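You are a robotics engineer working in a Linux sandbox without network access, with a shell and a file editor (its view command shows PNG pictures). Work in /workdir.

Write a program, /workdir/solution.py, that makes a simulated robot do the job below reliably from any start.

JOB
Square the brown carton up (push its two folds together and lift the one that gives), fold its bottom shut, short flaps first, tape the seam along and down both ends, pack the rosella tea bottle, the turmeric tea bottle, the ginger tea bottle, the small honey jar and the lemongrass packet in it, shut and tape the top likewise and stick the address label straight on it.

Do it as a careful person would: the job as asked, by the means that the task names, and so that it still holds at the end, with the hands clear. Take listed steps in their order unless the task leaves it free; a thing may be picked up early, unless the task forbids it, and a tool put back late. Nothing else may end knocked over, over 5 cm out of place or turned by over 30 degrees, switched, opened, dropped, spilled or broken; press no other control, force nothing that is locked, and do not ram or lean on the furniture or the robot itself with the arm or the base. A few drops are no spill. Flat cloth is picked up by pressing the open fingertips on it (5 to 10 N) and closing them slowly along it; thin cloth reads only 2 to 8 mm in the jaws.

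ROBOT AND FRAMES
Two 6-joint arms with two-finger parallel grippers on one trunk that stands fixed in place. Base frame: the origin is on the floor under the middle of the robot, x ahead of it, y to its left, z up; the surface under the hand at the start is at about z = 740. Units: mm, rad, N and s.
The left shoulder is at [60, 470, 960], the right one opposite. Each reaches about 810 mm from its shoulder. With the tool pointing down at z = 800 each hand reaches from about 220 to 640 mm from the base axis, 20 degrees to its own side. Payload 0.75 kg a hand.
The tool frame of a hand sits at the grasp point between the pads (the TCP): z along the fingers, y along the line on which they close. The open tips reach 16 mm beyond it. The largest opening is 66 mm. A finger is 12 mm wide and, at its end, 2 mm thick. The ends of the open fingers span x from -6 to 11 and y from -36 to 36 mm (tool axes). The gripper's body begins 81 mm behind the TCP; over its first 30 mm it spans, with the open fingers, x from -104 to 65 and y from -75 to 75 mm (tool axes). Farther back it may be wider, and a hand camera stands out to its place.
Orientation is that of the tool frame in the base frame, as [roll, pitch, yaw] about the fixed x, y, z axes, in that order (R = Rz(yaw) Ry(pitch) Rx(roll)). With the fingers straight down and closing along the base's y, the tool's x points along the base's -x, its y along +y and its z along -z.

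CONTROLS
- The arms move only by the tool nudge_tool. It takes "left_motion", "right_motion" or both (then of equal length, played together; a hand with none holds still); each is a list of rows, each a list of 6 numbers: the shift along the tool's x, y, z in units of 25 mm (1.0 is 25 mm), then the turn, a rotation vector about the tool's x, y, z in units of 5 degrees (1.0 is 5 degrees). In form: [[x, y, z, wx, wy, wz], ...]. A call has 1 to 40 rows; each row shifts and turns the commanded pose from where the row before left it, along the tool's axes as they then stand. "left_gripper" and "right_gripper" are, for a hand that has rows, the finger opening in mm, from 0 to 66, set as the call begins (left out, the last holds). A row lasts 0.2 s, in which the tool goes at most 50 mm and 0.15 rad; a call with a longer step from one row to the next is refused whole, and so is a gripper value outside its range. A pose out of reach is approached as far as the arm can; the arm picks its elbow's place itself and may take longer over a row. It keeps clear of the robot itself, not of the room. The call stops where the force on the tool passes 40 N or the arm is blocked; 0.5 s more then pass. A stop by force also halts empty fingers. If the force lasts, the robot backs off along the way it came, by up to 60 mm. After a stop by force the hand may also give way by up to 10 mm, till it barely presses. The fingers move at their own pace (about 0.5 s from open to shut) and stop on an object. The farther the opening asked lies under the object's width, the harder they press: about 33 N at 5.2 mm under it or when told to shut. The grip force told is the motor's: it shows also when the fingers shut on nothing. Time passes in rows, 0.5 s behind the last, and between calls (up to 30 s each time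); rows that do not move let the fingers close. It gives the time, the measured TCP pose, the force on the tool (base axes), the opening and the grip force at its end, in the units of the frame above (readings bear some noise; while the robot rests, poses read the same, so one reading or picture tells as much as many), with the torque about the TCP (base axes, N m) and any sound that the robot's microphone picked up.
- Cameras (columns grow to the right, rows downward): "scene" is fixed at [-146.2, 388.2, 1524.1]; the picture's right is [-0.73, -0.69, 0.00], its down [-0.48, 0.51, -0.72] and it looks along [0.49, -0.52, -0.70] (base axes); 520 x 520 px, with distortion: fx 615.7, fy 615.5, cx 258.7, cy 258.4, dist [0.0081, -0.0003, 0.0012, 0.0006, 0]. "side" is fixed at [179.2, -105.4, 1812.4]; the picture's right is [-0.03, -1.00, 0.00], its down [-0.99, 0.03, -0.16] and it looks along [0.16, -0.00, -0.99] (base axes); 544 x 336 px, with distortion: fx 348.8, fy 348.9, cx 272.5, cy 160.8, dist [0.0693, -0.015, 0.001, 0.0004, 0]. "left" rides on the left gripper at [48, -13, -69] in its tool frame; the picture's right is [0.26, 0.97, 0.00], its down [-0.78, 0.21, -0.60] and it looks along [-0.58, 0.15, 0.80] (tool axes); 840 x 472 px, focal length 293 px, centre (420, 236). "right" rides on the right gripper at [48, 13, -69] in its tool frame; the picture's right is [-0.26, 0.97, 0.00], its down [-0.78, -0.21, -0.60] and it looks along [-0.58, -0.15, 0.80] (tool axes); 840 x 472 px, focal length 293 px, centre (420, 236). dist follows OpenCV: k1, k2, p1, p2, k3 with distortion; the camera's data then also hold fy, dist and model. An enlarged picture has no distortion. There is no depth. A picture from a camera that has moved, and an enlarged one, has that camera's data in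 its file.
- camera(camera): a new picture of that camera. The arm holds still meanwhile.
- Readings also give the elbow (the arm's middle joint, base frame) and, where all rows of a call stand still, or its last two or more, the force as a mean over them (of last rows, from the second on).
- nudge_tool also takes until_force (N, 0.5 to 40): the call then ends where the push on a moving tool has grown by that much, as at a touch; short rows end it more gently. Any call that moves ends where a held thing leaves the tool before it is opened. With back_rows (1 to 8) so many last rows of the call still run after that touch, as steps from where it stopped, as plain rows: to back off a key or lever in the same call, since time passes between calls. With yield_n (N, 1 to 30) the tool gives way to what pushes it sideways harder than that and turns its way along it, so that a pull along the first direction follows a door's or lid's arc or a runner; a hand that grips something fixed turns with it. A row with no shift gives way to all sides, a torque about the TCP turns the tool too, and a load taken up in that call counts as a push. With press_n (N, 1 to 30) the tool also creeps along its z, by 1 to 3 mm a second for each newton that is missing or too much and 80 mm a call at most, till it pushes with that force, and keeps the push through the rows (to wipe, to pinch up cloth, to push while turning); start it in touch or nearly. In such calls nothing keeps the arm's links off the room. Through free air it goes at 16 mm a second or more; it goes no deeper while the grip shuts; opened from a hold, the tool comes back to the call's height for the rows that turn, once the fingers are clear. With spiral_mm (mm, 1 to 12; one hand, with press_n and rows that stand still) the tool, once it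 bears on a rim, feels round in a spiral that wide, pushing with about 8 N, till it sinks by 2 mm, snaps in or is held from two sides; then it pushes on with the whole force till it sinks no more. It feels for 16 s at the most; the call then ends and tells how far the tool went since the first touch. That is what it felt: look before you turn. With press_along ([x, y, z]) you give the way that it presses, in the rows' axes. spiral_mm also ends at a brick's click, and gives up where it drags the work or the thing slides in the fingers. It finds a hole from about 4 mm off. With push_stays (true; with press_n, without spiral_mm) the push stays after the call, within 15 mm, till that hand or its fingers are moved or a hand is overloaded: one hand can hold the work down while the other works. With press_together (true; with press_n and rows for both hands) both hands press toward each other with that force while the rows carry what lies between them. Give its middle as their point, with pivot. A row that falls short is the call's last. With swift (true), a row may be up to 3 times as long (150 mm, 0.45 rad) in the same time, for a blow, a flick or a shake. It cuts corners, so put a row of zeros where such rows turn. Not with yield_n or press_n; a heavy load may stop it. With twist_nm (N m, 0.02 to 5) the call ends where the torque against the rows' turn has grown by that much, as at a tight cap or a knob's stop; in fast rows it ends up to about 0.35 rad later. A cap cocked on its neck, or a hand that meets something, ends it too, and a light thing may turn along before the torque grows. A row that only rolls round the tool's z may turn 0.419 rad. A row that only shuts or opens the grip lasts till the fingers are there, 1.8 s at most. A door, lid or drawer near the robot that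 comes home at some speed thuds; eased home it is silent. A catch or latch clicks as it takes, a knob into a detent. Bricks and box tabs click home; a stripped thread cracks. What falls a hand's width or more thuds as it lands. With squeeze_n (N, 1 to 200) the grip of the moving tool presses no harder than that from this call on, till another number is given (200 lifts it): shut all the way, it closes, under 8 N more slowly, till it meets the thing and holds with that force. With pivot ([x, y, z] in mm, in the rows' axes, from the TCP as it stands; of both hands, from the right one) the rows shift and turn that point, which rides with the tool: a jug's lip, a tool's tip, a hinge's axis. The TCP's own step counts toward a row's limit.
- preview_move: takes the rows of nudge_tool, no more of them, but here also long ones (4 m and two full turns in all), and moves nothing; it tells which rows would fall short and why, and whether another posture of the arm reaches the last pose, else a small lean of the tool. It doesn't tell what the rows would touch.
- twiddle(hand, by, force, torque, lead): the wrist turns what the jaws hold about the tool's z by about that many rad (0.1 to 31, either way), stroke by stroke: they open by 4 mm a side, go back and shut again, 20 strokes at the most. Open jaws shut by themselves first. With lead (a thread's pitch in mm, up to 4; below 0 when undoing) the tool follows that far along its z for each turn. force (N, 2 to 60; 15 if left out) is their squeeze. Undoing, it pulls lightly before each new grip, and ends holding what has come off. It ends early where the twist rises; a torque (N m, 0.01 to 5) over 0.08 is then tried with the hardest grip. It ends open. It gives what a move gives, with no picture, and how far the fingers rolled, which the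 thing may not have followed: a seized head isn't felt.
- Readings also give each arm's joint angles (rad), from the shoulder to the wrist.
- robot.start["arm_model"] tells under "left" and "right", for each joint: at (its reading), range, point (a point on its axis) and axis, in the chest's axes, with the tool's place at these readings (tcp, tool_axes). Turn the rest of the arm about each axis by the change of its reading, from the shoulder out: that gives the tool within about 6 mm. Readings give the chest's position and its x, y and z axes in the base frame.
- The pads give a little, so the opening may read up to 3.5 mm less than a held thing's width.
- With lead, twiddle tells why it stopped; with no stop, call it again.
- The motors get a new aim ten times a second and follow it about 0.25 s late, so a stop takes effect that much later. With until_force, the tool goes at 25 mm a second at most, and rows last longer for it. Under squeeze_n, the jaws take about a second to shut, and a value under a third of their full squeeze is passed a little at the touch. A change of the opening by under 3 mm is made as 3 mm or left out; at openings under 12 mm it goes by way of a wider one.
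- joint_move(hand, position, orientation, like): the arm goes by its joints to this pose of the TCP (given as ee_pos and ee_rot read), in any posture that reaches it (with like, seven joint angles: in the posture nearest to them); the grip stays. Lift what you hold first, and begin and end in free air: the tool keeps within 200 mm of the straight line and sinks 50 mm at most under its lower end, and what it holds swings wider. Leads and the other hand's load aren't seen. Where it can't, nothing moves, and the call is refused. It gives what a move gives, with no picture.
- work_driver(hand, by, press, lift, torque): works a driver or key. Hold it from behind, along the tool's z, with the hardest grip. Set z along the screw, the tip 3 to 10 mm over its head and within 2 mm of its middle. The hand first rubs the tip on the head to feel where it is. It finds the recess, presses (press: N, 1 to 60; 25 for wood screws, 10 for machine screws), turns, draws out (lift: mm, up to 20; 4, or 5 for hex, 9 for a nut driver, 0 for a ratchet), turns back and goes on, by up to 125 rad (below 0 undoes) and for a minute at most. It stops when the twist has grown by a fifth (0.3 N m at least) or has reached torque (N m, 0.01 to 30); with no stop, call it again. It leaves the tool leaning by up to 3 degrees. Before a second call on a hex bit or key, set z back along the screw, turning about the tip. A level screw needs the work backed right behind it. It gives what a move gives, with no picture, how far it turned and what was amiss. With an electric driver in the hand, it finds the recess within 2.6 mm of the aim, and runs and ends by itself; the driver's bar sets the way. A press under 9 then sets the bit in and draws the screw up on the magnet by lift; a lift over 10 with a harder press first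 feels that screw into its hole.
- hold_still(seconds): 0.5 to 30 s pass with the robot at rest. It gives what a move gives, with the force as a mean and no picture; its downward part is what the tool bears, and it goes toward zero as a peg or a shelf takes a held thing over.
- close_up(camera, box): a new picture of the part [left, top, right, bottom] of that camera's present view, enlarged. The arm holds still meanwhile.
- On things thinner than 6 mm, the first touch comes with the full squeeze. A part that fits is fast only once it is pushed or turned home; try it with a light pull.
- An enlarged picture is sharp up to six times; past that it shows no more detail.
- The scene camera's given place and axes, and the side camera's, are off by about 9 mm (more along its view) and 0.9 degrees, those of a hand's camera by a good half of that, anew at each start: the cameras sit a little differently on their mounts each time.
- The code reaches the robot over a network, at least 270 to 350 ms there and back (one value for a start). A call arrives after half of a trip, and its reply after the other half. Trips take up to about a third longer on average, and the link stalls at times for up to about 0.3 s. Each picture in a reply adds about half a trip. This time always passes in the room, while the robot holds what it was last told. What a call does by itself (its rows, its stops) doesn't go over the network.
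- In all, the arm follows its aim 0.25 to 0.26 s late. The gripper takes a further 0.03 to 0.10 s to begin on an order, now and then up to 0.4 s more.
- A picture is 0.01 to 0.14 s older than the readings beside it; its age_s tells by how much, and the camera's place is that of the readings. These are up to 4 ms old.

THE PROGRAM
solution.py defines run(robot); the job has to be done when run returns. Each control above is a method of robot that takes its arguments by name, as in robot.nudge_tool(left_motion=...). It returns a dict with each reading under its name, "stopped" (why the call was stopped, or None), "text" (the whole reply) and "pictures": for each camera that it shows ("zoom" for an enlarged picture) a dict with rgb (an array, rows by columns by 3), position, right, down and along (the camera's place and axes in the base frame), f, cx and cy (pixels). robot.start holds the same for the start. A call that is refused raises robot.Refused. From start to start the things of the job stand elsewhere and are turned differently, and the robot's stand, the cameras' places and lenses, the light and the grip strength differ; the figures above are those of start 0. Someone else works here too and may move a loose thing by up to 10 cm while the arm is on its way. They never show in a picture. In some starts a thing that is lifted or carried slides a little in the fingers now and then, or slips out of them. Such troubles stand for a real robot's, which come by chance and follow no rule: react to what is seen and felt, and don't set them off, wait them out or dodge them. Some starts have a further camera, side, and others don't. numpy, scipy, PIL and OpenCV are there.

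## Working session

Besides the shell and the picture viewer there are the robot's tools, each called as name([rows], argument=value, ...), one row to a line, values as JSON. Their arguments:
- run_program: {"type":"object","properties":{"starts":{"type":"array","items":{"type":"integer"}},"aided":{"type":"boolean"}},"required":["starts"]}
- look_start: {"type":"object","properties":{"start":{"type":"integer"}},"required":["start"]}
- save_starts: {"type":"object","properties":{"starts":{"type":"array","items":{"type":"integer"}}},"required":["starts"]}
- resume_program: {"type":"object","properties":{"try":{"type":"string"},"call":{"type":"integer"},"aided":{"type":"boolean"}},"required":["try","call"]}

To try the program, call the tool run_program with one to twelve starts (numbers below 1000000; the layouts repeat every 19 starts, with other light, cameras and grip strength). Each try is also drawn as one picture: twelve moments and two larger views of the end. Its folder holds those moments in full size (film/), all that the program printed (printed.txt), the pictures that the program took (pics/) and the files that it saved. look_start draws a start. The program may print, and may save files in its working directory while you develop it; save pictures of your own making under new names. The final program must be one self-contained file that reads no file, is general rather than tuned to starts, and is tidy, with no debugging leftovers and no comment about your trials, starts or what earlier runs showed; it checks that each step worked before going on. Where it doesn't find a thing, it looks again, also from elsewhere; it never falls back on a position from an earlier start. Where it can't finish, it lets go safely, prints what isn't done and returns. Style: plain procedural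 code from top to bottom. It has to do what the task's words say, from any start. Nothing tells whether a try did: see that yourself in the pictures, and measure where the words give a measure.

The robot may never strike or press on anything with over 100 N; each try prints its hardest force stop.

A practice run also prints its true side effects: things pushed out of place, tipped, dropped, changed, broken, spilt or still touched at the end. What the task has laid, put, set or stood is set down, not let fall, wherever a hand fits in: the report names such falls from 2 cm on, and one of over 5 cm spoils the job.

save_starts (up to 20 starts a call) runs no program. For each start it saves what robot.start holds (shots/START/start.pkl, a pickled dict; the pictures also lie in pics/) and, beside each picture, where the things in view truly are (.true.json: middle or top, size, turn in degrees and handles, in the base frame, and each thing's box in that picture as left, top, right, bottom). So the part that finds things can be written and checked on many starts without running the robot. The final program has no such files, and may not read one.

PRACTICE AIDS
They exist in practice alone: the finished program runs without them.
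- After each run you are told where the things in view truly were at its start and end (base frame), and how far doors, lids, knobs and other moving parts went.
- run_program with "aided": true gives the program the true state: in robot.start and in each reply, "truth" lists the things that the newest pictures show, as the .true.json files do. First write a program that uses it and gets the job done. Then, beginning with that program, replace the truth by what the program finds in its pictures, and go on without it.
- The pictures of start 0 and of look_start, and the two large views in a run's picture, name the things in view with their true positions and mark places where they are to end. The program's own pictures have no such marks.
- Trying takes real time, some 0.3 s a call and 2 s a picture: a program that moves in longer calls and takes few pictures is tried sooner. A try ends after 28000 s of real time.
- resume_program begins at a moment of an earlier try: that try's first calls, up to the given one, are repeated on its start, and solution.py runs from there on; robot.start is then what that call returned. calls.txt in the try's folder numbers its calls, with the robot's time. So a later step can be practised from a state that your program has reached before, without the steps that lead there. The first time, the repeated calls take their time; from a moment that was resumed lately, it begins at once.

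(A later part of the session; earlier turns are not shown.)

```bash
cd /workdir/dev && cat s3.py s4.py dbg.py tail.py
```

```text
SIDES = {"left": 1, "right": -1}


def edge_on(out, lean, camera):
    """A hand that leans toward out, with its closing line in that plane and its camera on the given side."""
    return axes(-Z * math.cos(rad(lean)) - out * math.sin(rad(lean)), camera)


def on_flap(B, out, fold, reach, R, clear, end=(2, 0, 15), along=0):
    """The pose with a fingertip off a flap's outer face (clear below 0: off its inner), and the way it pushes the flap."""
    c, s = math.cos(rad(fold)), math.sin(rad(fold))
    hinge, face = out * 76.8 if out[0] else out * 111.5 - Z * 3.5, out * c + Z * s
    point = hinge + reach * (Z * c - out * s) + clear * face + along * np.cross(Z, out)
    return B @ tip_at(point, R, end), -np.sign(clear) * B[:3, :3] @ face


def work_flaps(fingers, folds_, push=0, clear=2):
    """Take both hands along their flaps through these folds; fingers(hand, fold, clear) gives their poses."""
    ways = {hand: [fingers(hand, fold, clear) for fold in folds_] for hand in SIDES}
    move(*[[T for T, _ in way] for way in ways.values()], push={hand: way[-1][1] * push for hand, way in ways.items()}, step=6 + 6 * (clear > 9))
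    behind = [(way[-1][0] - tool(hand))[:3, 3] @ way[-1][1] for hand, way in ways.items()]
    st(f"fold {folds_[-1]} behind {np.round(behind)}"); cs()  #D
    if push and max(behind) > 25:
        work_flaps(fingers, [folds_[-1] / 2, 0], clear=6)
        raise Trouble("a flap does not give")


def fold_short_flaps():
    """Bend both short flaps in past level; they spring back part of the way."""
    B = G["carton"]["B"]

    def fingers(hand, fold, clear):
        side, stages = SIDES[hand], (20, 90, 130, 145)
        lean = np.interp(fold, stages, (23 + 8 * side, 20, 12, 4))
        tilt = 27 if hand == "left" else np.interp(fold, stages, (-3, 5, 12, 13))
        R = Ry(rad(tilt)) @ edge_on(side * Y, lean, X)
        return on_flap(B, side * Y, fold, np.interp(fold, stages, (52, 52, 50, 44)), R, clear, along=32 * side)

    for hand in SIDES:
        go(hand, raised(fingers(hand, 0, 32)[0], 50), 0)
    work_flaps(fingers, [0], clear=27)
    work_flaps(fingers, [0], clear=6)
    for folds_, push in (([10, 20], 2), ([30, 45], 4), ([60, 75, 90], 4), ([110, 125], 4), ([110, 95, 80, 60], 0)):
        work_flaps(fingers, folds_, push)
    move(*[shifted(G["aim"][hand], B[:3, 1] * 30 * side + [0, 40 * side, 60]) for hand, side in SIDES.items()])
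    place_carton(flaps=[*G["carton"]["flaps"][:2], 72, 72])


def crease(side, peak):
    """Pinch a folded short flap toward its wall, to the peak angle, and ease it off again."""
    B, slant = G["carton"]["B"], rad(180 - peak)
    least = max(12.5, 3 + (1.75 + 38 * math.sin(slant)) / math.cos(slant))
    openings = np.linspace(48, least, max(2, int((48 - least) / 7) + 1))

    def over_wall(opening, z):
        return B @ tip_at([30, side * (114.5 - opening / 2), z], down(0, rad(20)), (2, 0, 15))

    go("right", over_wall(48, 100), 48)
    offset = settle("right", over_wall(48, 50), (1, 1, 0), 1.5)
    mv("right", shifted(over_wall(48, -41), offset), push=[0, 0, -3], step=5)
    for opening in [*openings[1:], *openings[-2::-1]]:
        mv("right", shifted(over_wall(opening, -41), offset), push=[0, 0, -3], grip=opening, rest=2)
        st(f"crease {opening:.0f}", ["right"]); spy()  #D
    mv("right", shifted(over_wall(48, 20), offset), step=3)
    mv("right", over_wall(48, 100))


def level_short_flaps():
    """Crease the short flaps ever more sharply till they stay level, for the long ones jam on them otherwise."""
    peaks = np.array([135.0, 135.0])
    for _ in range(5):
        look_at_carton(10, 30)
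        folded = np.array(G["carton"]["flaps"][2:])
        slack = (folded < 87) & (peaks < 171)
        if not slack.any():
            return
        peaks[slack] = np.minimum(peaks + (92 - folded) / 0.75, 171)[slack]
        note("peaks", peaks)  #D
        for side, peak in zip(np.array([1, -1])[slack], peaks[slack]):
            crease(side, peak)
        place_carton(flaps=[*G["carton"]["flaps"][:2], *np.where(slack, 90, folded)])


def fold_long_flaps():
    """Bend both long flaps down; they spring back half way."""
    B, spread = G["carton"]["B"], 75 * math.sin(rad(max(0, -min(G["carton"]["flaps"][:2]))))

    def fingers(hand, fold, clear):
        return on_flap(B, SIDES[hand] * X, fold, 52, B[:3, :3].T @ down(bearing(hand, B[:3, 3]), rad(40)), clear)

    for hand in SIDES:
        go(hand, raised(fingers(hand, 0, 37 + spread)[0], 55), 0)
    work_flaps(fingers, [0], clear=32 + spread)
    work_flaps(fingers, [0], 2 * (spread > 10), clear=6)
    for folds_, push in (([10, 20], 3), ([32], 4), ([45], 4), ([60, 75], 4), ([90], 6), ([75, 60, 45], 0)):
        work_flaps(fingers, folds_, push)
    move(*[shifted(G["aim"][hand], B[:3, 0] * 30 * side + Z * 50) for hand, side in SIDES.items()])
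    place_carton(flaps=[47, 47, 90, 90])


def fold_flaps():
    """Fold the short flaps and then the long ones."""
    for _ in range(4):
        try:
            if min(G["carton"]["flaps"][2:]) < 55:
                fold_short_flaps()
                rest("left")
            if max(G["carton"]["flaps"][:2]) < 25:
                level_short_flaps()
            fold_long_flaps()
            rest("left")
            look_at_carton(15, 25)
            if min(G["carton"]["flaps"][:2]) > 33:
                return
        except Trouble as why:
            note("TROUBLE", why)  #D
            withdraw(*SIDES)
            rest()
            look_at_carton(25, 50)
    raise Trouble("the flaps do not stay folded")


def spread_flaps(peak):
    """Bend both long flaps outward, each with one finger of an open hand."""
    B = G["carton"]["B"]

    def fingers(hand, fold, clear):
        side = SIDES[hand]
        R = Rx(rad(-30)) @ edge_on(X, 24, Y) if hand == "left" else edge_on(-X, 10, Y)
        return on_flap(B, side * X, -fold, 55, R, -clear, (2, -33 * np.sign(side * R[0, 1]), 15), 10 * side)

    for hand in ("right", "left"):
        go(hand, raised(fingers(hand, 0, 27)[0], 50), 66)
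    work_flaps(fingers, [0], clear=27)
    work_flaps(fingers, [0], clear=9)
    for folds_, push in (([10, 20], 3), ([30, 45], 4), ([60, peak], 4), ([55, 35], 0)):
        work_flaps(fingers, [min(fold, peak) for fold in folds_], push)
    move(*[raised(fingers(hand, 20, 12)[0], 60) for hand in SIDES])
    place_carton(flaps=[45 - peak, 45 - peak, *G["carton"]["flaps"][2:]])


NOSE, ROLLER, HANDLE = np.array([153.5, -17, -29]), np.array([141.5, -50.5, 0]), np.array([-58, -17, -6])
SWIVEL = 40
GUN_STAND = pose([375, -490, TABLE + 29], Rz(rad(12)))


def on_gun(K, rise=0, turn=math.pi):
    """The hand's pose on the gun that lay in frame K and is raised about its nose; at first it swivels in the jaws."""
    return K @ pose(NOSE + Ry(rad(rise)) @ (G["handle"] - NOSE), Ry(rad(max(0, rise - SWIVEL))) @ down(turn))


def over_seam(B, y, z, pitch, x=0):
    """The hand's pose that brings the gun's roller to a point of the rim's frame."""
    return B @ pose([x, y, z], Rx(-rad(pitch)) @ np.column_stack([-Z, -Y, -X])) @ pose(-ROLLER) @ G["in gun"]


def bear_gun(D):
    """Note the hand's pose in the frame of the gun that it carries."""
    G["in gun"], G["handle"] = D, np.array([D[0, 3], *HANDLE[1:]])
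    G["point"]["right"], G["load"]["right"] = at(inv(D), ROLLER), (4.5, at(inv(D), [20, 0, 0]))


def holds_gun():
    return 17 < gap("right") < 30


def slide_path(K, goal, turn):
    return [on_gun(blend(K, goal, t), 2, turn) for t in np.linspace(0, 1, 9)]


def hoist_path():
    """From the reared gun to the gun that hangs beside the carton, the long way round, which unwinds the wrist."""
    B = G["carton"]["B"]
    first, last = raised(on_gun(GUN_STAND, 64), 30), over_seam(B, -175, 0, 0, -260)
    turn = math.pi + heading_of(B) - heading_of(GUN_STAND)
    return [pose(blend(first, last, t)[:3, 3], Rz(turn * t) @ on_gun(GUN_STAND, 64 + 26 * t)[:3, :3]) for t in np.linspace(0, 1, 9)]


def look_for_gun():
    rest("right")
    G["gun"] = sought(find_gun, "tape gun", [picture("right")] + views_of(G["gun"][:3, 3], 280, ()))


def grip_gun(turn):
    """Close on the lying gun's handle after a last look at it."""
    K = G["gun"]
    go("right", raised(on_gun(K, 0, turn), 75), 60)
    offset = settle("right", raised(on_gun(K, 0, turn), 45), (1, 1, 0), 1.5)
    view, points = picture("right"), grid(*(K[:2, 3:] + [-220, 220]), TABLE + 36, 2)
    score, seen = places(chart([view], "blue", points), points, [((-88, -17), (64, 10), 0)], [heading_of(K)])[0]
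    note("handle", round(score, 2), at(inv(K), seen[:3, 3])[:2]); keep("hover", [view])  #D
    if score < 0.3 or (np.abs(at(inv(K), seen[:3, 3])[:2]) > [22, 9]).any():
        raise Trouble("the tape gun is not where it was")
    mv("right", shifted(on_gun(K, 0, turn), offset), step=6)
    rel("right", [0, 0, 0], grip=0, rest=5, squeeze_n=200)
    st("gun gripped", ["right"])  #D
    if not holds_gun():
        raise Trouble("the tape gun is not in the jaws")


def leave_gun():
    G["load"]["right"], G["point"]["right"], G["handle"] = None, np.zeros(3), HANDLE
    set_grip("right", 60)
    withdraw("right")


def gauge_gun():
    """Measure how the gun hangs in the jaws."""
    K = tool("right") @ inv(G["in gun"])
    views = views_of(K[:3, 3], 200, ["right"])
    keep("gauge", views)  #D

    def hanging(x):
        return K @ pose(G["handle"] + [x[1], 0, x[2]], Ry(rad(x[0])) @ Rz(rad(x[3]))) @ pose(-G["handle"])

    for spans in ((10, 10, 6, 4), (20, 25, 8, 6)):
        x, score = fit(views, lambda x: [at(hanging(x), part) for part in GUN], spans, dark=True)
        note("gauge", x, round(score, 2)); audit_gun(hanging(x))  #D
        if holds_gun() and score > 0.45:
            return bear_gun(inv(hanging(x)) @ tool("right"))
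    raise Trouble("the tape gun does not hang right in the jaws")


def take_gun():
    """Slide the gun to where the arm can swing it, rear it up and lift it."""
    G["handle"], home = HANDLE, G.setdefault("gun home", G["gun"])
    if np.linalg.norm((home - G["gun"])[:3, 3]) > 35:
        G["gun home"] = G["gun"]
    if room_for("right", slide_path(G["gun"], GUN_STAND, math.pi), 22, []) < 0:
        grip_gun(0)
        mv("right", slide_path(G["gun"], GUN_STAND, 0) + [on_gun(GUN_STAND, 0, 0)], step=8, turn=0.05)
        leave_gun()
        G["gun"] = GUN_STAND
    grip_gun(math.pi)
    mv("right", slide_path(G["gun"], GUN_STAND, math.pi), step=8, turn=0.05)
    mv("right", [on_gun(GUN_STAND, rise) for rise in (10, 20, 30, 40, 50, 62)], step=12)
    if not holds_gun():
        raise Trouble("the tape gun slipped from the jaws")
    bear_gun(pose(HANDLE, Ry(-rad(SWIVEL)) @ down(math.pi)))
    del G["room"]["gun"]
    mv("right", hoist_path(), step=18)


def put_gun_back():
    """Stand the gun on its nose, lay it down and slide it to where it lay."""
    home = G["gun home"]
    mv("right", hoist_path()[::-1], step=18)
    mv("right", on_gun(GUN_STAND, 62), step=5)
    G["load"]["right"], G["point"]["right"] = None, np.zeros(3)
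    mv("right", [on_gun(GUN_STAND, rise) for rise in (50, 40, 30, 20, 10, 2)], step=10)
    for share in np.linspace(0, 1, 11):
        end = pose(home[:3, 3], blend(home, GUN_STAND, share)[:3, :3])
        if room_for("right", slide_path(GUN_STAND, end, math.pi), 22, []) > 0:
            mv("right", slide_path(GUN_STAND, end, math.pi) + [on_gun(end)], step=8, turn=0.05)
            note("gun turned by", round(deg(turn_between(home, end))))  #D
            break
    G["gun"] = end


def astride(z):
    """The left hand, open, with a fingertip on each long flap."""
    return G["carton"]["B"] @ tip_at([0, 30, z], down(rad(-102), rad(50)))


def beside_seam(z):
    return G["carton"]["B"] @ tip_at([52, -10, z], down(rad(-160), rad(42)))


def hold_shut(hand_at, opening, heights):
    """Press the left hand's fingertips down on the long flaps."""
    for z, push in heights:
        mv("left", hand_at(z), push=[0, 0, -push], grip=opening, step=10 if z > 25 else 5, rest=2 * (z < 5))
    st("hold", ["left"]); cs()  #D
    if not -9 < (tool("left") - hand_at(0))[2, 3] < 14:
        raise Trouble("the flaps are not held shut")


def roller():
    """Where the gun's roller is, along the seam and over the rim."""
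    return at(inv(G["carton"]["B"]) @ tool("right"), G["point"]["right"])[1:]


def roll(stations, push=(0, 0), step=5, **options):
    """Roll the gun through stations (y, z, pitch) while the left hand holds the carton against it; returns what was heard."""
    B = G["carton"]["B"]
    f = B[:3, :3] @ [0, *push]
    move(G["aim"]["left"], [over_seam(B, *s) for s in stations], step, push={"right": f, "left": [-0.7 * f[0], -0.7 * f[1], -14]}, **options)
    heard = str(G["now"].get("heard"))
    audit_roller(stations[-1], push, heard)  #D
    if not holds_gun() or np.abs(roller() - stations[-1][:2]).max() > 27:
        raise Trouble("the tape gun does not follow the carton")
    return heard


def tape_end(side, heights, pitch):
    """Press the roller on an end wall till the tape takes, and roll it through these heights."""
    roll([(135 * side, heights[0], pitch), (124 * side, heights[0], pitch)], step=4)
    for push in (6.5, 7.5, 8.5):
        if "rip" in roll([(124 * side, heights[0], pitch)], (-push * side, 0), rest=3):
            break
    roll([(124 * side, z, pitch) for z in heights[1:]], (-push * side, 0))


def tape_top(stations):
    """Roll along the seam; downward the arm is stiff, so the aim follows the height at which the roller is found."""
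    for y in stations:
        if roller()[1] < -2:
            raise Trouble("the tape gun is not on the flaps")
        roll([(y, roller()[1], 0)], (1, -8), rest=1)


def first_pitch():
    """How far the gun's nose can be turned toward the far end before the hand nears the board or the end of its reach."""
    B, butt = G["carton"]["B"], carried(inv(G["in gun"]), np.array([[-143, -17, 0, 20.0]]))
    for pitch in (-24, -21, -18, -15):
        if room_for("right", [over_seam(B, -138, z, pitch) for z in (-56, 8)], 22, G["room"]["board"], butt) > 12:
            return pitch
    return -12


def lay_tape():
    """One strip up the far end, along the seam and down the near end, where the blade cuts it."""
    B, pitch = G["carton"]["B"], first_pitch()
    go("left", astride(80), 66)
    hold_shut(astride, 66, ((60, 0), (40, 2), (20, 8), (4, 13), (2, 16)))
    mv("right", [over_seam(B, -152, -30, -5, -110), over_seam(B, -146, -56, pitch + 5)], step=18)
    gauge_gun()
    tape_end(-1, (-56, 4), pitch)
    roll([(-130, 6, pitch), (-128, 22, pitch / 2), (-118, 34, 0)], step=4)
    gauge_gun()
    roll([(-105, 28, 0), (-101, 13, 0)], step=3)
    tape_top((-101, -101, -80, -48))
    rel("left", [0, 0, 0], rest=2)
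    rel("left", [0, 20, 35], step=10)
    hold_shut(beside_seam, 0, ((30, 0), (2, 0), (2, 12)))
    tape_top((-10, 30, 70, 100, 116))
    roll([(130, 24, 5), (138, 18, 60)], turn=0.06)
    gauge_gun()
    roll([(140, 0, 60)])
    tape_end(1, (-14, -57), 60)
    for pitch in (48, 40, 33, 26):
        if "snap" in roll([(124, -57, pitch)], (-6, 0), turn=0.03):
            return
    raise Trouble("the blade does not cut the tape")


def leave_seam():
    """Take the gun off the carton, from wherever it is, and then the left hand."""
    B, (y, z) = G["carton"]["B"], roller()
    pitch = deg(math.atan2(*-(inv(B) @ G["aim"]["right"] @ inv(G["in gun"]))[1:3, 0]))
    out = y + 30 * np.sign(y) * (z < 5)
    if np.abs(G["aim"]["right"] - hoist_path()[-1]).max() > 1:
        mv("right", over_seam(B, out, z + 8, pitch), step=6)
        mv("right", [over_seam(B, out, 40, max(0, min(pitch, 30))), over_seam(B, min(out, -60), 50, 0, -220), hoist_path()[-1]], step=18)
    rel("left", [0, 0, 0], rest=2)
    rel("left", [0, 30, 60], step=10)
    rest("left")


def taped(views):
    """Whether tape is seen all along the seam and down both ends, by its colour against the card beside it."""
    B, slope, xs = G["carton"]["B"], math.tan(rad(G["carton"]["shear"])), (-50, -12, 12, 50)
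    faces = [(Z, [[(x, y, 3) for x in xs] for y in range(-100, 101, 10)])]
    faces += [(side * Y, [[(x, side * 113.5 + x * slope, z) for x in xs] for z in (-14, -22, -30, -38)]) for side in (-1, 1)]
    shares = []
    for normal, cells in faces:
        points, seen = at(B, cells), False
        for view in views:
            if unit(view["T"][:3, 3] - points.mean((0, 1))) @ B[:3, :3] @ normal > 0.2:
                c = sampled(view, cv2.blur(tint(view), (3, 3)), points)[..., 1:]
                tape, card = c[:, 1:3], c[:, [0, 3]]
                seen = seen | ((tape - card < [-0.08, -0.12]).all(-1) & (np.abs(card + [0.05, 0]) < [0.12, 0.22]).all(-1))
        shares.append(np.mean(np.atleast_2d(seen).any(1)))
    note("taped", np.round(shares, 2).tolist())  #D
    return min(shares) > 0.9


def tape_seam():
    """Tape the folded flaps, put the gun back and see that the tape lies as it should."""
    for _ in range(5):
        try:
            take_gun()
            try:
                gauge_gun()
                lay_tape()
            except Trouble as why:
                note("TROUBLE", why)  #D
            leave_seam()
            if holds_gun():
                gauge_gun()
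                put_gun_back()
        except Trouble as why:
            note("TROUBLE", why)  #D
            if holds_gun() and tool("right")[2, 3] > TABLE + 60:
                put_gun_back()
        leave_gun()
        look_for_gun()
        place_carton(flaps=[70, 70, 90, 90])
        views = look_at_carton(15, 30, out=160)
        if taped(views):
            return place_carton(flaps=[90, 90, 90, 90])
    raise Trouble("the tape does not hold")


import time, pickle, json, builtins, copy
_log = open("log.txt", "w")
np.set_printoptions(precision=1, suppress=True, linewidth=220)
def note(*a):
    builtins.print(*[round(float(x), 2) if isinstance(x, (float, np.floating)) else x for x in a], file=_log, flush=True)
def show_frame(T): return f"({T[0,3]:.0f},{T[1,3]:.0f},{deg(math.atan2(-T[0,1],T[1,1])):.0f})"
REC, KEPT, TRUTH = [], [], {}
G["n"] = 0
def state():
    return copy.deepcopy({k: ({c: {a: b for a, b in w.items() if a not in ("rgb", "truth")} for c, w in v.items()} if k == "fixed" else v) for k, v in G.items() if k not in ("robot", "now", "last")})
_call = call
def call(name, **args):
    if REC and name not in ("camera", "close_up") or REC and REC[-1]["name"] not in ("camera", "close_up"): REC[-1]["G"] = state()
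    r = _call(name, **args)
    G["n"] += 1
    REC.append({"name": name, "args": args, "n": G["n"], "reply": {k: v for k, v in r.items() if k not in ("pictures", "text")}})
    for t in r.get("truth", []): TRUTH[t["name"]] = dict(t, n=G["n"])
    return r
_picture = picture
def picture(camera, box=None):
    v = _picture(camera, box); v["file"] = f"{G['n']:03d}_{'zoom' if box else camera}"; return v
def truth(name=None, age=0):
    F, d = G.get("frame", np.eye(4)), {}
    for n, t in TRUTH.items():
        if t["n"] < G["n"] - age: continue
        d[n] = t = dict(t)
        for k in ("centre", "top"):
            if t.get(k) is not None and np.ndim(t[k]) == 1: t[k] = at(F, t[k]).round(1)
        if t.get("yaw") is not None: t["yaw"] = round(t["yaw"] + deg(math.atan2(F[1, 0], F[0, 0])), 1)
    return d if name is None else d.get(name) or next((t for n, t in d.items() if n.endswith(name)), None)
def keep(tag, views):
    KEPT.append({"tag": tag, "n": G["n"], "views": [{k: v for k, v in w.items() if k != "rgb"} for w in views], "G": state(), "truth": truth(age=6)})
def st(tag="", hands=("left", "right")):
    s = f"{tag} #{G['n']} t={G['now']['time_s']:.0f}"
    for h in hands:
        T = tool(h); s += f" |{h[0]} {T[:3,3].round().astype(int)} e={(T[:3,3]-G['aim'][h][:3,3]).round().astype(int)} F={force(h).round().astype(int)} g={gap(h):.1f}"
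    if G["now"].get("heard"): s += f" <{G['now']['heard']}>"
    note(s)
def cs(tag=""):
    d = truth(); s = "   " + tag; c = d.get("brown carton")
    if c: s += f" C={np.array(c['centre']).astype(int)} {c['yaw']:g}/{c['tilt']}"
    for n, t in sorted(d.items()):
        if t.get("now") and abs(t["now"]) > 2 and "back wall" not in n and "carton" in n:
            w = n.split()[2:]; s += " " + w[0][0] + w[1][0] + f"={t['now']:.0f}"
    note(s)
def _goods(age): return {n: t for n, t in truth(age=age).items() if n.endswith(("bottle", "jar", "packet"))}
def fit_frame():
    if not TRUTH: return
    mine = np.array([T[:2, 3] for T in G["goods"].values()] + [G["label"][:2, 3]])
    a = np.array([t["centre"][:2] for n, t in truth(age=99).items() if n.endswith(("bottle", "jar", "packet", "address label"))], float)
    b = mine[np.linalg.norm(mine - a[:, None], axis=2).argmin(1)]; A, B = a - a.mean(0), b - b.mean(0)
    t = math.atan2((A[:, 0] * B[:, 1] - A[:, 1] * B[:, 0]).sum(), (A * B).sum()); G["frame"] = pose([*b.mean(0), 0], Rz(t)) @ pose([*-a.mean(0), 0])
    g = truth("tape gun", 99)
    note("frame", round(deg(t), 1), b.mean(0) - a.mean(0), "resid", np.linalg.norm(at(G["frame"], np.c_[a, 0 * a[:, 0]])[:, :2] - b, axis=1).max(), {k: int(v) for k, v in G["table"].items()}, "gun", g and (g["centre"][:2] - G["gun"][:2, 3], round(g["yaw"] - deg(heading_of(G["gun"])), 1)))
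    audit_carton("flat", 99)
def audit_goods(recent=False):
    mine = np.array([T[:2, 3] for T in G["goods"].values()]).reshape(-1, 2); out = []
    for n, t in _goods(6).items():
        d = np.linalg.norm(mine - t["centre"][:2], axis=1).min() if len(mine) else 99
        if d > 2.5 or t.get("tilt", 0) > 3:
            if "carton" in G and np.abs(at(inv(G["carton"]["B"]), t["centre"])[:2]).max() < 110 and abs(at(inv(G["carton"]["B"]), t["centre"])[0]) < 78: continue
            out.append(f"{n.split()[0]} {t['centre'].round()} tilt {t.get('tilt')} off {d:.0f}")
    if out: note("   GOODS OFF", *out)
def audit_carton(tag, age=6):
    d = truth(age=age); c = d.get("brown carton")
    if tag == "flat":
        if c: note("   flat off", G["flat"][:2, 3] - c["centre"][:2], round(deg(heading_of(G["flat"])) - c["yaw"] - 90, 1))
        return
    k = G["carton"]; B = k["B"]; s = f"{tag} #{G['n']} {show_frame(B)} shear {k['shear']:.0f} flaps {np.round(k['flaps']).astype(int)}"
    if c:
        g = lambda n: (d.get("brown carton " + n) or {}).get("now")
        th = g("left wall") or g("right wall") or 90; side = 1 if k["depth"] > 200 else -1
        root = at(B, [-76.8 * side * math.cos(rad(k["shear"])), -76.8 * side * math.sin(rad(k["shear"])), -65.5])
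        w = "bottom" if side > 0 else "top"
        s += f" | off {root - c['centre']} yaw {deg(wrapped(math.atan2(-B[0,1],B[1,1]) - rad(c['yaw'] + 90), math.pi)):.1f} th {th:.0f} {[g(n + ' ' + w + ' flap') for n in (('back', 'front') if side > 0 else ('front', 'back')) + (('left', 'right') if side > 0 else ('left', 'right'))]}"
    note(s)
def true_gun(age):
    g = truth("tape gun", age)
    if not g: return None
    d = unit(g["centre"] - at(G.get("frame", np.eye(4)), g["handles"][0])); z = unit(np.cross(d, -tool("right")[:3, 1]))
    return pose(g["centre"], np.column_stack([d, np.cross(z, d), z]) @ Rz(-math.atan2(17, 103.4)))
def audit_gun(K):
    T = true_gun(4)
    if T is not None: note("     gun off: centre", at(inv(T), K[:3, 3]), "roller", at(inv(T) @ K, ROLLER) - ROLLER)
def audit_roller(station, push, heard):
    B = G["carton"]["B"]; s = f"roll #{G['n']} {np.round(station).astype(int)} {np.round(push, 1)} fk {at(inv(B) @ tool('right'), G['point']['right']).round().astype(int)} {heard if heard != 'None' else ''}"
    if G.get("spy"):
        call("camera", camera="right"); T = true_gun(0); c = truth("brown carton")
        if T is not None: s += f" true {at(inv(B) @ T, ROLLER).round().astype(int)}"
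        if c: s += f" C {at(inv(B), c['centre'])[:2].round().astype(int)}"
    note(s)
def spy():
    if G.get("spy"): call("camera", camera="side" if "side" in G["fixed"] else "scene")
    cs()


_run = run
def run(robot):
    for t in robot.start.get("truth", []): TRUTH[t["name"]] = dict(t, n=G["n"])
    try:
        _run(robot)
    except Exception:
        import traceback
        note("CRASH", [l.strip()[:150] for l in traceback.format_exc().splitlines() if not set(l) <= set(" ~^") and 'File' not in l][3:], G.get("why"))
    note("END", G["n"], round(G["now"]["time_s"]))
    if REC: REC[-1]["G"] = state()
    pickle.dump(REC, open("rec.pkl", "wb")); pickle.dump(KEPT, open("kept.pkl", "wb"))
```

```bash
cd /workdir/dev && cat tn.py pk.py lb.py e30.py e31.py e32.py e33.py e34.py e38.py dry2.py dryx.py mkres.py kp.py
```

```text
def roll_hand(C,phi,back=0):
    """right hand with both open tips on the -x wall; C frame on the axis (x along it)"""
    phi=-phi-rad(30)
    R=Rx(phi)@Ry(rad(12)*math.cos(phi))@axes(X,Z)
    return C@pose(np.array([-78.5-back,0,0])-R@[2,0,15],R)
def pivot_hand(C,back=0):
    R=down(rad(205),rad(52))
    return C@pose(np.array([78.5+back,0,10])-R@[2,0,15],R)
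def turnover(B,W,d=92,F=8):
    C=shifted(B,[0,0,-d]); f=B[:3,0]*F
    def go(ws,back=0,f=np.zeros(3),**k):
        move(left=[pivot_hand(c,back) for c,p in ws],right=[roll_hand(c,p,back) for c,p in ws],push={'left':-f,'right':f},**k); st(f'{deg(ws[-1][1]):.0f}'); 
    swing('right',shifted(roll_hand(C,0,18),[0,0,120]),True)
    travel(left=shifted(pivot_hand(C,40),[0,0,100]),grip=0)
    go([(C,0)],12,grip={'right':66}); go([(C,0)],1,step=8); go([(C,0)],0,f,rest=4); look('z1',B[:3,3])
    U=pose([*W[:2,3],925],W[:3,:3]); f=W[:3,0]*F
    go([(shifted(C,[0,0,30]),0),(U,0)],0,f,step=12); look('z2',B[:3,3])
    for a in (0,60,120):
        go([(U,rad(a+10*k)) for k in range(1,7)],0,f,turn=0.08); look(f'z3_{a:03d}',B[:3,3])
    E=pose([*W[:2,3],740+d+1],W[:3,:3])
    go([(shifted(E,[0,0,15]),math.pi)],0,f,step=15); go([(E,math.pi)],0,f,step=5); look('z4',B[:3,3])
    go([(E,math.pi)],0,rest=3); go([(E,math.pi)],20,step=8); go([(shifted(E,[0,0,180]),math.pi)],35); look('z5',B[:3,3])
def TOP(rim=878):
    t=truth('inside'); yaw=(t['yaw']-90+90)%180-90
    if yaw<0: yaw+=180
    return pose([t['top'][0],t['top'][1],rim],Rz(rad(yaw)))
def spread(B,peak=72,r=55,F=4):
    R={'left':Rx(-rad(30))@edge_on(X,rad(24),Y),'right':Rx(-rad(0))@edge_on(-X,rad(10),Y)}
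    def P(h,s,phi,clear=0,up=0):
        out=s*X; d=Z*math.cos(phi)+out*math.sin(phi); n=-out*math.cos(phi)+Z*math.sin(phi)
        p=out*76.8+r*d+(2+clear)*n+Z*up+Y*10; side=-np.sign(R[h][:,1]@out)
        return B@pose(p-R[h]@[2,side*33,15],R[h]),-B[:3,:3]@n
    def go(phis,F,clear=0,up=0,**k):
        Q={h:[P(h,s,rad(p),clear,up) for p in phis] for h,s in HANDS}
        move(**{h:[q[0] for q in Q[h]] for h in Q},push={h:Q[h][-1][1]*F for h in Q},**k); st(f'o{phis[-1]}'); cs()
    swing('right',P('right',-1,0,25,50)[0]); travel(left=P('left',1,0,25,50)[0],grip=66)
    go([0],0,25,grip=66); look('s1',B[:3,3])
    go([0],0,7,step=8); go([10,20],F*.7,step=6); go([30,45],F,step=6); go([60,peak],F,step=6); look('s2',B[:3,3])
    go([55,35],0,step=8); go([20],0,10,60); look('s3',B[:3,3])
def grasp(hand,n,off,z,R,w,sq=20):
    for k in range(3):
        snap('tmp','side'); p=np.array(good(n)['centre'])+off
        T=pose([p[0],p[1],z],R)
        travel(**{hand:shifted(T,[0,0,70])},grip=min(66,w+26))
        o=settle(hand,shifted(T,[0,0,22]),1.5,(1,1,0)); snap('tmp',hand)
        if np.linalg.norm((np.array(good(n)['centre'])+off-p)[:2])<4: break
        mv(hand,shifted(T,[0,0,70]))
    mv(hand,shifted(T,o),step=8)
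    rel(hand,[0,0,0],grip=0,rest=6,squeeze_n=sq); st('grip',[hand]); return T
GOODS={'small honey jar':(50,64),'lemongrass packet':(45,60),'rosella tea bottle':(39,111),'turmeric tea bottle':(39,111),'ginger tea bottle':(39,111)}
def good(n):
    t=truth(n); print('   ',n,t and (t['centre'],t['yaw'],t['tilt'])); return t
def stage(n,S=(275,50)):
    w,h=GOODS[n]; snap('tmp','side'); t=good(n); p=t['centre']; d=np.array(p)-SHOULDER['left']; hd=math.atan2(d[1],d[0]); hs=rad(-60)
    if 'packet' in n:
        hd=hd+(rad(t['yaw'])-hd+math.pi/2)%math.pi-math.pi/2; hs=rad(67-180)
    z=740+h-(4 if h<100 else 6)
    grasp('left',n,0,z,down(hd),w)
    rel('left',[0,0,125],step=15)
    T=pose([*S,z],down(hs)); travel(left=pose([*S,G['aim']['left'][2,3]],down(hs)))
    mv('left',shifted(T,[0,0,12]),step=15); mv('left',shifted(T,[0,0,-2]),step=4); st('set',['left'])
    rel('left',[0,0,0],grip=min(66,w+20),rest=4); mv('left',shifted(T,[0,0,900-z]))
    travel(left=pose([330,330,950],down(rad(-30))))
def pack(n,spot,heading,lean):
    w,h=GOODS[n]; snap('tmp','side'); t=good(n); p=t['centre']; d=np.array(p)-SHOULDER['right']; hd=math.atan2(d[1],d[0]); off=np.zeros(3)
    if 'packet' in n: hd=hd+(rad(t['yaw'])-hd+math.pi/2)%math.pi-math.pi/2; off=Rz(hd)@[24,0,0]
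    z=740+h+(1 if h<100 else -3); lean=rad(lean)
    travel(right=pose([310,-20,1010],down(hd,rad(22))))
    p=grasp('right',n,off,z,down(hd,lean),w)[:3,3]; z=tool('right')[2,3]
    up=953+h+8
    mv('right',[pose([p[0],p[1],900],down(hd,lean)),pose([p[0]-10,p[1]-25,up],down(hd,rad(20)))],step=15); snap('tmp','side'); good(n); B=TOP()
    R=B[:3,:3]@down(rad(heading),lean); T=pose(np.r_[at(B,[*spot,0])[:2],z+(7 if abs(spot[1])>30 else 4)],R)
    travel(right=shifted(T,[0,0,up-z-7])); o=settle('right',shifted(T,[0,0,150]),1.5,(1,1,0)); T=shifted(T,o)
    mv('right',shifted(T,[0,0,30]),step=12); st('in',['right']); look('p_'+n[:4],B[:3,3])
    mv('right',shifted(T,[0,0,-1]),step=4); st('set',['right']); good(n)
    rel('right',[0,0,0],grip=min(66,gap('right')+11),rest=4); mv('right',shifted(T,[0,0,1000-z]),step=15); snap('tmp','side'); t=good(n); cs(); print('   in box',at(inv(TOP()),t['centre']))
def flat_hand(p,heading,inc,side=1):
    """closing axis upright, fingertips' end at p"""
    h=np.array([math.cos(heading),math.sin(heading),0]); R=axes(h*math.cos(inc)-Z*math.sin(inc),side*np.cross(Z,h))
    return pose(np.asarray(p)-R@[2,0,15],R)
def lab(tag=''):
    t=truth('address label'); print(tag,'label',t and {k:t[k] for k in t if k not in('name','box','size')},G['now'].get('heard'))
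def take_label(inc=20,deep=14):
    snap('tmp','side'); t=truth('address label'); hd=rad(t['yaw']+90); h=np.array([math.cos(hd),math.sin(hd),0]); p=np.array(t['centre'])+h*(deep-57)
    T=flat_hand(p,hd,rad(inc))
    swing('left',shifted(T,-30*h+[0,0,130])); mv('left',shifted(T,-30*h),grip=24,step=15); o=settle('left',shifted(T,-25*h),1.0); T=shifted(T,o)
    mv('left',T,step=4); st('at',['left']); snap('a1l','left')
    rel('left',[0,0,0],grip=0,rest=5,squeeze_n=200); st('grip',['left']); snap('a2','left'); lab()
    for d in ((-5,8),(-15,25),(-35,55),(-60,90)):
        mv('left',shifted(T,d[0]*h+[0,0,d[1]]),step=4); st(d,['left']); snap(f'a3_{d[1]:02d}','left'); lab()
    zoom('a4',at(tool('left'),[0,0,40]),130); zoom('a5',at(tool('left'),[0,0,40]),110,'side')
def lay_label(B,top,x=-35,deep=14):
    hd=math.atan2(-B[1,1],-B[0,1]); L=114-deep-0.5
    def T(h,back=0,inc=22): return flat_hand(at(B,[x,-57+math.sqrt(L*L-min(h,62)**2)+back,top+h]),hd,rad(inc))
    def seen(tag):
        st(tag); t=truth('address label'); print('   ',at(inv(B),t['centre']),round(t['yaw']-deg(hd)+90,1),t['tilt'],t['foot_top_z'],{k:t[k] for k in t if k not in('name','box','size','centre','yaw','tilt','foot_top_z')})
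    rel('left',[-20,-20,T(100)[2,3]-G['aim']['left'][2,3]],step=12); travel(left=T(100)); o=settle('left',T(78),1.0); seen('over'); zoom('b0',at(B,[x,0,20]),130,'side')
    for h in (60,45,30,18,10):
        mv('left',shifted(T(h),o),step=4); seen(h)
    zoom('b1',at(B,[x,0,20]),130,'side')
    R=B[:3,:3]@down(rad(90),rad(25))
    def P(y,z): return pose(at(B,[x,y,top+z])-R@[4,0,16],R)
    travel(right=P(-45,50),grip=44)
    def press(y,F=8):
        mv('right',P(y,12),step=10); mv('right',P(y,1),step=4); mv('right',P(y,0),push=[0,0,-F],rest=3); seen(f'press {y}')
    press(-38); mv('right',P(-38,12),step=6); press(0); zoom('b2',at(B,[x,0,20]),130,'side')
    rel('left',[0,0,0],grip=12,rest=3); seen('open')
    for b in (10,20,35,60): mv('left',shifted(T(12,b),o),step=3); seen(f'back {b}')
    rel('left',[-20,60,70]); zoom('b3',at(B,[x,0,20]),130,'side')
    mv('right',P(0,12),step=6); press(38); mv('right',P(38,12),step=6); rel('right',[0,-150,60]); travel(left=pose([330,480,950],down(0))); seen('end')
    zoom('b4',at(B,[x,0,20]),130,'side'); zoom('b5',at(B,[x,0,0]),110)
def run(robot):
    resume(robot); snap('tmp','side'); B=BOX(); print(B[:3,3])
    turnover(B,pose([355,-160,0],Rz(rad(68))))
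def run(robot):
    resume(robot); snap('tmp','side'); B=BOX()
    def hands(C,back,inc,incl):
        R=Ry(rad(inc))@axes(X,-Z); L=down(rad(205 if incl>20 else 190),rad(90-incl))
        return dict(right=C@pose(np.array([-78.5-back,0,0])-R@[2,0,15],R),left=C@pose(np.array([78.5+back,0,0])-L@[2,0,15],L))
    C=shifted(B,[0,0,-70]); a=hands(C,45,35,38)
    swing('right',shifted(a['right'],[0,0,90]),True); travel(left=shifted(a['left'],[0,0,100]),grip=0)
    for inc,incl,F in ((35,38,12),(35,38,18),(8,8,7),(8,8,14),(8,8,0)):
        snap('tmp','side'); C=shifted(BOX(),[0,0,-70]); f=C[:3,0]*F; P={'left':-f,'right':f}
        move(**hands(C,25,inc,incl),grip={'right':66}); move(**hands(C,1,inc,incl),step=8)
        if F:
            move(**hands(C,0,inc,incl),push=P,rest=4); st(f'{inc} {F}')
            move(**hands(shifted(C,[0,0,25]),0,inc,incl),push=P,step=5); st('lift'); look(f'z{inc}_{F}',B[:3,3])
            call('hold_still',seconds=3); snap('tmp','side'); cs('held')
            move(**hands(C,0,inc,incl),push=P,step=5); move(**hands(C,0,inc,incl),rest=3)
        else:
            k=dict(press_n=10,press_together=True); z=[[0]*6]*8
            r=call('nudge_tool',left_motion=z,right_motion=z,**k); print(r['text'][:300]); forget(); st('together')
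            u={h+'_motion':[list(tool(h)[2,:3]*0.2)+[0,0,0]]*5 for h in SHOULDER}
            r=call('nudge_tool',**u,**k); forget(); st('lift'); look('zt',B[:3,3])
            u={h+'_motion':[list(-tool(h)[2,:3]*0.2)+[0,0,0]]*5 for h in SHOULDER}
            r=call('nudge_tool',**u,**k); forget()
        move(**hands(C,25,inc,incl),step=8)
def run(robot):
    resume(robot); swing('left',G['aim']['left']); snap('tmp','side'); B=TOP(); cs()
    spread(B,78)
    travel(left=pose([330,330,950],down(rad(-30))))
    stage('small honey jar',(330,360))
    for n,spot,hd,lean in (('lemongrass packet',(0,36),-90,0),('turmeric tea bottle',(0,-81),-90,18),('ginger tea bottle',(51,8),0,18),('rosella tea bottle',(-51,8),-180,18)):
        stage(n); pack(n,spot,hd,lean)
    travel(right=pose([380,-470,950],down(0))); travel(left=pose([330,480,950],down(rad(0)))); zoom('z8',B[:3,3],130,'side'); look('z9',B[:3,3])
def run(robot):
    resume(robot); swing('left',G['aim']['left']); stage('small honey jar',(330,380)); stage('turmeric tea bottle',(420,380)); take_label()
def run(robot):
    resume(robot); snap('tmp','side'); B=BOX(); print(B[:3,3],B[:3,0]); lay_label(B,2)
def run(robot):
    begin(robot); G["spy"]=1
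    try:
        lay_tape()
    except Trouble as why:
        note("TROUBLE", why); raise
    put_gun_back(); rest(); look_at_carton(15)
    B=G["carton"]["B"]; go("right", B @ pose([0,-185,75], down(rad(90), rad(5))), 66); keep("taped", views_of(B[:3,3],170,["right"]))
#!/usr/bin/env python3
"""dry2.py layouts...: kinematic dry run of ../solution.py, finders replaced by the truth"""
import sys,pickle,os,time,numpy as np
sys.path.insert(0,'/workdir/dev')
from lay import things
os.makedirs('/tmp/dry',exist_ok=True); os.chdir('/tmp/dry')
NEAR={1:280,7:240,10:260,11:230,13:270}
def one(s):
    M={}; exec(compile(open('/workdir/solution.py').read(),'solution.py','exec'),M); globals().update({k:v for k,v in M.items() if k not in('things','os','time','sys')})
    d=things(s); s0=pickle.load(open(f'/workdir/shots/{s}/start.pkl','rb'))
    class R:
        class Refused(Exception): pass
        def __init__(s):
            s.now={k:v for k,v in s0.items() if k!='pictures'}; s.start=dict(s.now)
            s.T={h:pose(s.now[h+'_ee_pos'],Rot.from_euler('xyz',s.now[h+'_ee_rot']).as_matrix()) for h in SHOULDER}
            s.q={h:np.delete(np.array(s.now[h+'_joint angles']),2) for h in SHOULDER}
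        def reply(s,dt):
            r=s.now=dict(s.now,stopped=None); r['time_s']+=dt
            for h in SHOULDER:
                T=fk(h,s.q[h])[0]; r[h+'_ee_pos']=list(T[:3,3]); r[h+'_ee_rot']=list(Rot.from_matrix(T[:3,:3]).as_euler('xyz')); r[h+'_joint angles']=list(np.insert(s.q[h],2,0))
            return r
        def nudge_tool(s,**k):
            for h in SHOULDER:
                for row in k.get(h+'_motion',[]):
                    n=len(k[h+'_motion']); row=np.array(row)
                    if np.linalg.norm(row[:3])>2 or np.linalg.norm(row[3:])*rad(5)>0.15: note('DRY: row too long',row)
                    s.T[h]=s.T[h]@pose(row[:3]*25,Rot.from_rotvec(row[3:]*rad(5)).as_matrix())
                    q=follow(h,[s.T[h]],s.q[h],0)
                    if q is None: note('DRY: unreachable',h,s.T[h][:3,3].round())
                    else: s.q[h]=q[0]
                if h+'_gripper' in k:
                    g=k[h+'_gripper']
                    if g==0 and k.get('squeeze_n',200)>=20 and 'held' in s.__dict__ and s.held: g=s.held; s.held=None
                    elif g==0 and s.now[h+'_finger_gap'] not in (66,) and k.get('squeeze_n') in (3,6,200): g=min(s.now[h+'_finger_gap'],3) if k['squeeze_n']!=3 else s.now[h+'_finger_gap']
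                    s.now[h+'_finger_gap']=g
            return s.reply(1+0.2*n)
        def joint_move(s,hand,position,orientation,like):
            s.T[hand]=pose(position,Rot.from_euler('xyz',orientation).as_matrix()); s.q[hand]=np.delete(like,2); return s.reply(3)
        def hold_still(s,seconds): return s.reply(seconds)
    r=R()
    M['lag']=lambda *a:np.zeros(6); M['give']=lambda *a:np.zeros(6)
    def calibrate():
        near=NEAR.get(s,185); G['table']={'near':near,'left':420,'far':max(600,d['address label']['centre'][0]+110)}; furnish(near,G['table']['far']); G['room']['unknown']=[]; rest(); return []
    M['calibrate']=calibrate; M['views_of']=lambda *a,**k:[]; M['picture']=lambda *a,**k:{}; M['close_view']=lambda *a,**k:{}; M['keep']=lambda *a:0
    M['fit_frame']=M['audit_goods']=M['audit_carton']=M['cs']=M['st']=lambda *a,**k:0
    M['chart']=lambda views,c,p:np.zeros(p.shape[:2],np.float32); M['refined']=lambda v,T,*a,**k:(T,0.9)
    def fr(t,dy=0): return pose([*t['centre'][:2],TABLE],Rz(rad(t['yaw']+dy)))
    def places(values,points,shapes,yaws=(0,),number=1,allowed=1):
        c=shapes[0][0]
        if c==(0,-75): return [(1,G['flat'] if 'flat' in G else fr(d.get('brown carton',{'centre':[460 if s==1 else 420,-150 if s==1 else -250],'yaw':-90}),90))]
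        if c==(36,8.5): return [(1,fr(d.get('blue tape gun',{'centre':[NEAR.get(s,185)+200,-490],'yaw':10})))]
        return [(1,fr(d['address label'],90))]
    M['places']=places
    def spots_of(views,kind,xs,ys,n):
        if n==1: r.held=GOODS[kind]['width']; return [(1,pose([np.mean(xs),np.mean(ys),TABLE],G['goods']['packet'][:3,:3] if kind=='packet' else np.eye(3)))]
        have=[T for k,T in G['goods'].items() if k.startswith(kind) and T is not None]
        return [(1,T) for T in have or [fr(t) for k,t in d.items() if k.endswith(kind)]]
    M['spots_of']=spots_of; M['fit_carton']=lambda *a:0.5
    if os.path.exists('/workdir/dev/dryx.py'): exec(open('/workdir/dev/dryx.py').read(),dict(globals(),M=M,r=r,d=d,s=s))
    t=time.time(); M['run'](r); print('##',s,'cpu %.0f'%(time.time()-t)); print(''.join(l for l in open('log.txt') if not l.startswith(('flat ','gun ','label ','bottle [','jar [','packet [','last look'))).replace('  ',' '),end='')
for s in map(int,sys.argv[1:]): one(s)
M['audit_gun']=lambda *a:0
M['fit']=lambda v,m,spans,*a,**k:(np.zeros(len(spans)),0.6)
_g=M['grip_gun']
def gg(turn): r.held=22; _g(turn)
M['grip_gun']=gg
M['note']=lambda *a,_n=M['note']: None if a and str(a[0]) in('roll','gauge','transfer') else _n(*a)
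M['spy']=lambda:0
#!/usr/bin/env python3
"""mkres.py run start call -> res.py holding the program's state after that call of that try"""
import sys,pickle,base64,glob,zlib
run,start,n=map(int,sys.argv[1:4])
d=glob.glob(f'/workdir/runs/{run:03d}_start{start}')[0]
R=pickle.load(open(d+'/rec.pkl','rb'))
total=len(open(d+'/calls.txt').read().strip().splitlines())
i=next(k for k,r in enumerate(R) if r['n']==n)
print(d,'calls',total,'last n',R[-1]['n'],R[i]['name'],'-> resume at call',n+total-R[-1]['n'])
assert 'G' in R[i], [r['n'] for r in R[max(0,i-5):i+6] if 'G' in r]
now=next((r['reply'] for r in R[i::-1] if 'left_ee_pos' in r['reply']),None)
tr={t['name']:dict(t,n=r['n']) for r in R[:i+1] for t in r['reply'].get('truth',[])}
open('/workdir/dev/res.py','w').write(f'''
def begin(robot):
    import base64,zlib
    g,now,tr=pickle.loads(zlib.decompress(base64.b64decode({base64.b64encode(zlib.compress(pickle.dumps((R[i]['G'],now,tr))))!r})))
    G.update(g); G["robot"]=robot; G["last"]=robot.start; G["now"]=robot.start if "left_ee_pos" in robot.start else now
    TRUTH.update(tr); G["n"]={n+total-R[-1]['n']}
''')
"""load the program's modules and the kept views of a try"""
import sys,pickle,glob,os,time
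_M='lib cam cal see room find'.split()+[os.path.basename(f)[:-3] for f in sorted(glob.glob('/workdir/dev/s[0-9].py'))]
for _f in _M: exec(compile(open(f'/workdir/dev/{_f}.py').read(),_f,'exec'))
np.set_printoptions(precision=2,suppress=True,linewidth=200)
def note(*a): print(*[round(float(x),2) if isinstance(x,(float,np.floating)) else x for x in a])
keep=st=cs=audit_goods=audit_carton=lambda *a,**k:0
def show_frame(T): return f"({T[0,3]:.1f},{T[1,3]:.1f},{deg(math.atan2(-T[0,1],T[1,1])):.1f})"
def rdir(run,start): return glob.glob(f'/workdir/runs/{run:03d}_start{start}')[0]
def kept(run,start,tag=None):
    K=pickle.load(open(rdir(run,start)+'/kept.pkl','rb'))
    for k in K: k['dir']=rdir(run,start)
    return [k for k in K if tag is None or k['tag'].startswith(tag)]
import functools
@functools.lru_cache(None)
def picfiles(d):
    ns=[r['n'] for r in pickle.load(open(d+'/rec.pkl','rb')) if r['name'] in('camera','close_up')]
    fs=sorted(glob.glob(d+'/pics/*.png'),key=lambda f:int(os.path.basename(f).split('_')[0]))
    return dict(zip(ns[::-1],fs[::-1]))
def use(k):
    G.update(pickle.loads(pickle.dumps(k['G']))); vs=[]
    for v in k['views']:
        vs.append(dict(v,rgb=cv2.imread(picfiles(k['dir'])[int(v['file'].split('_')[0])])[:,:,::-1].copy()))
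    return vs
def show(ims,c=3,f='/tmp/a.png'):
    ims=[i if i.dtype==np.uint8 else (np.clip(i,0,1)*255).astype(np.uint8) for i in ims]
    h=max(i.shape[0] for i in ims); w=max(i.shape[1] for i in ims)
    ims=[np.pad(i if i.ndim==3 else np.dstack([i]*3),((0,h-i.shape[0]),(0,w-i.shape[1]),(0,0))) for i in ims]
    c=min(c,len(ims)); ims+=[ims[0]*0]*(-len(ims)%c)
    cv2.imwrite(f,np.vstack([np.hstack(ims[i:i+c]) for i in range(0,len(ims),c)])[:,:,::-1])
def outline(v,parts,col=(0,255,0)):
    im=v['rgb'].copy() if 'im' not in v else v['im']
    for p in parts: cv2.polylines(im,[cv2.convexHull((project(v,p)*8).astype(np.int32))],True,col,1,cv2.LINE_AA,3)
    return im
```

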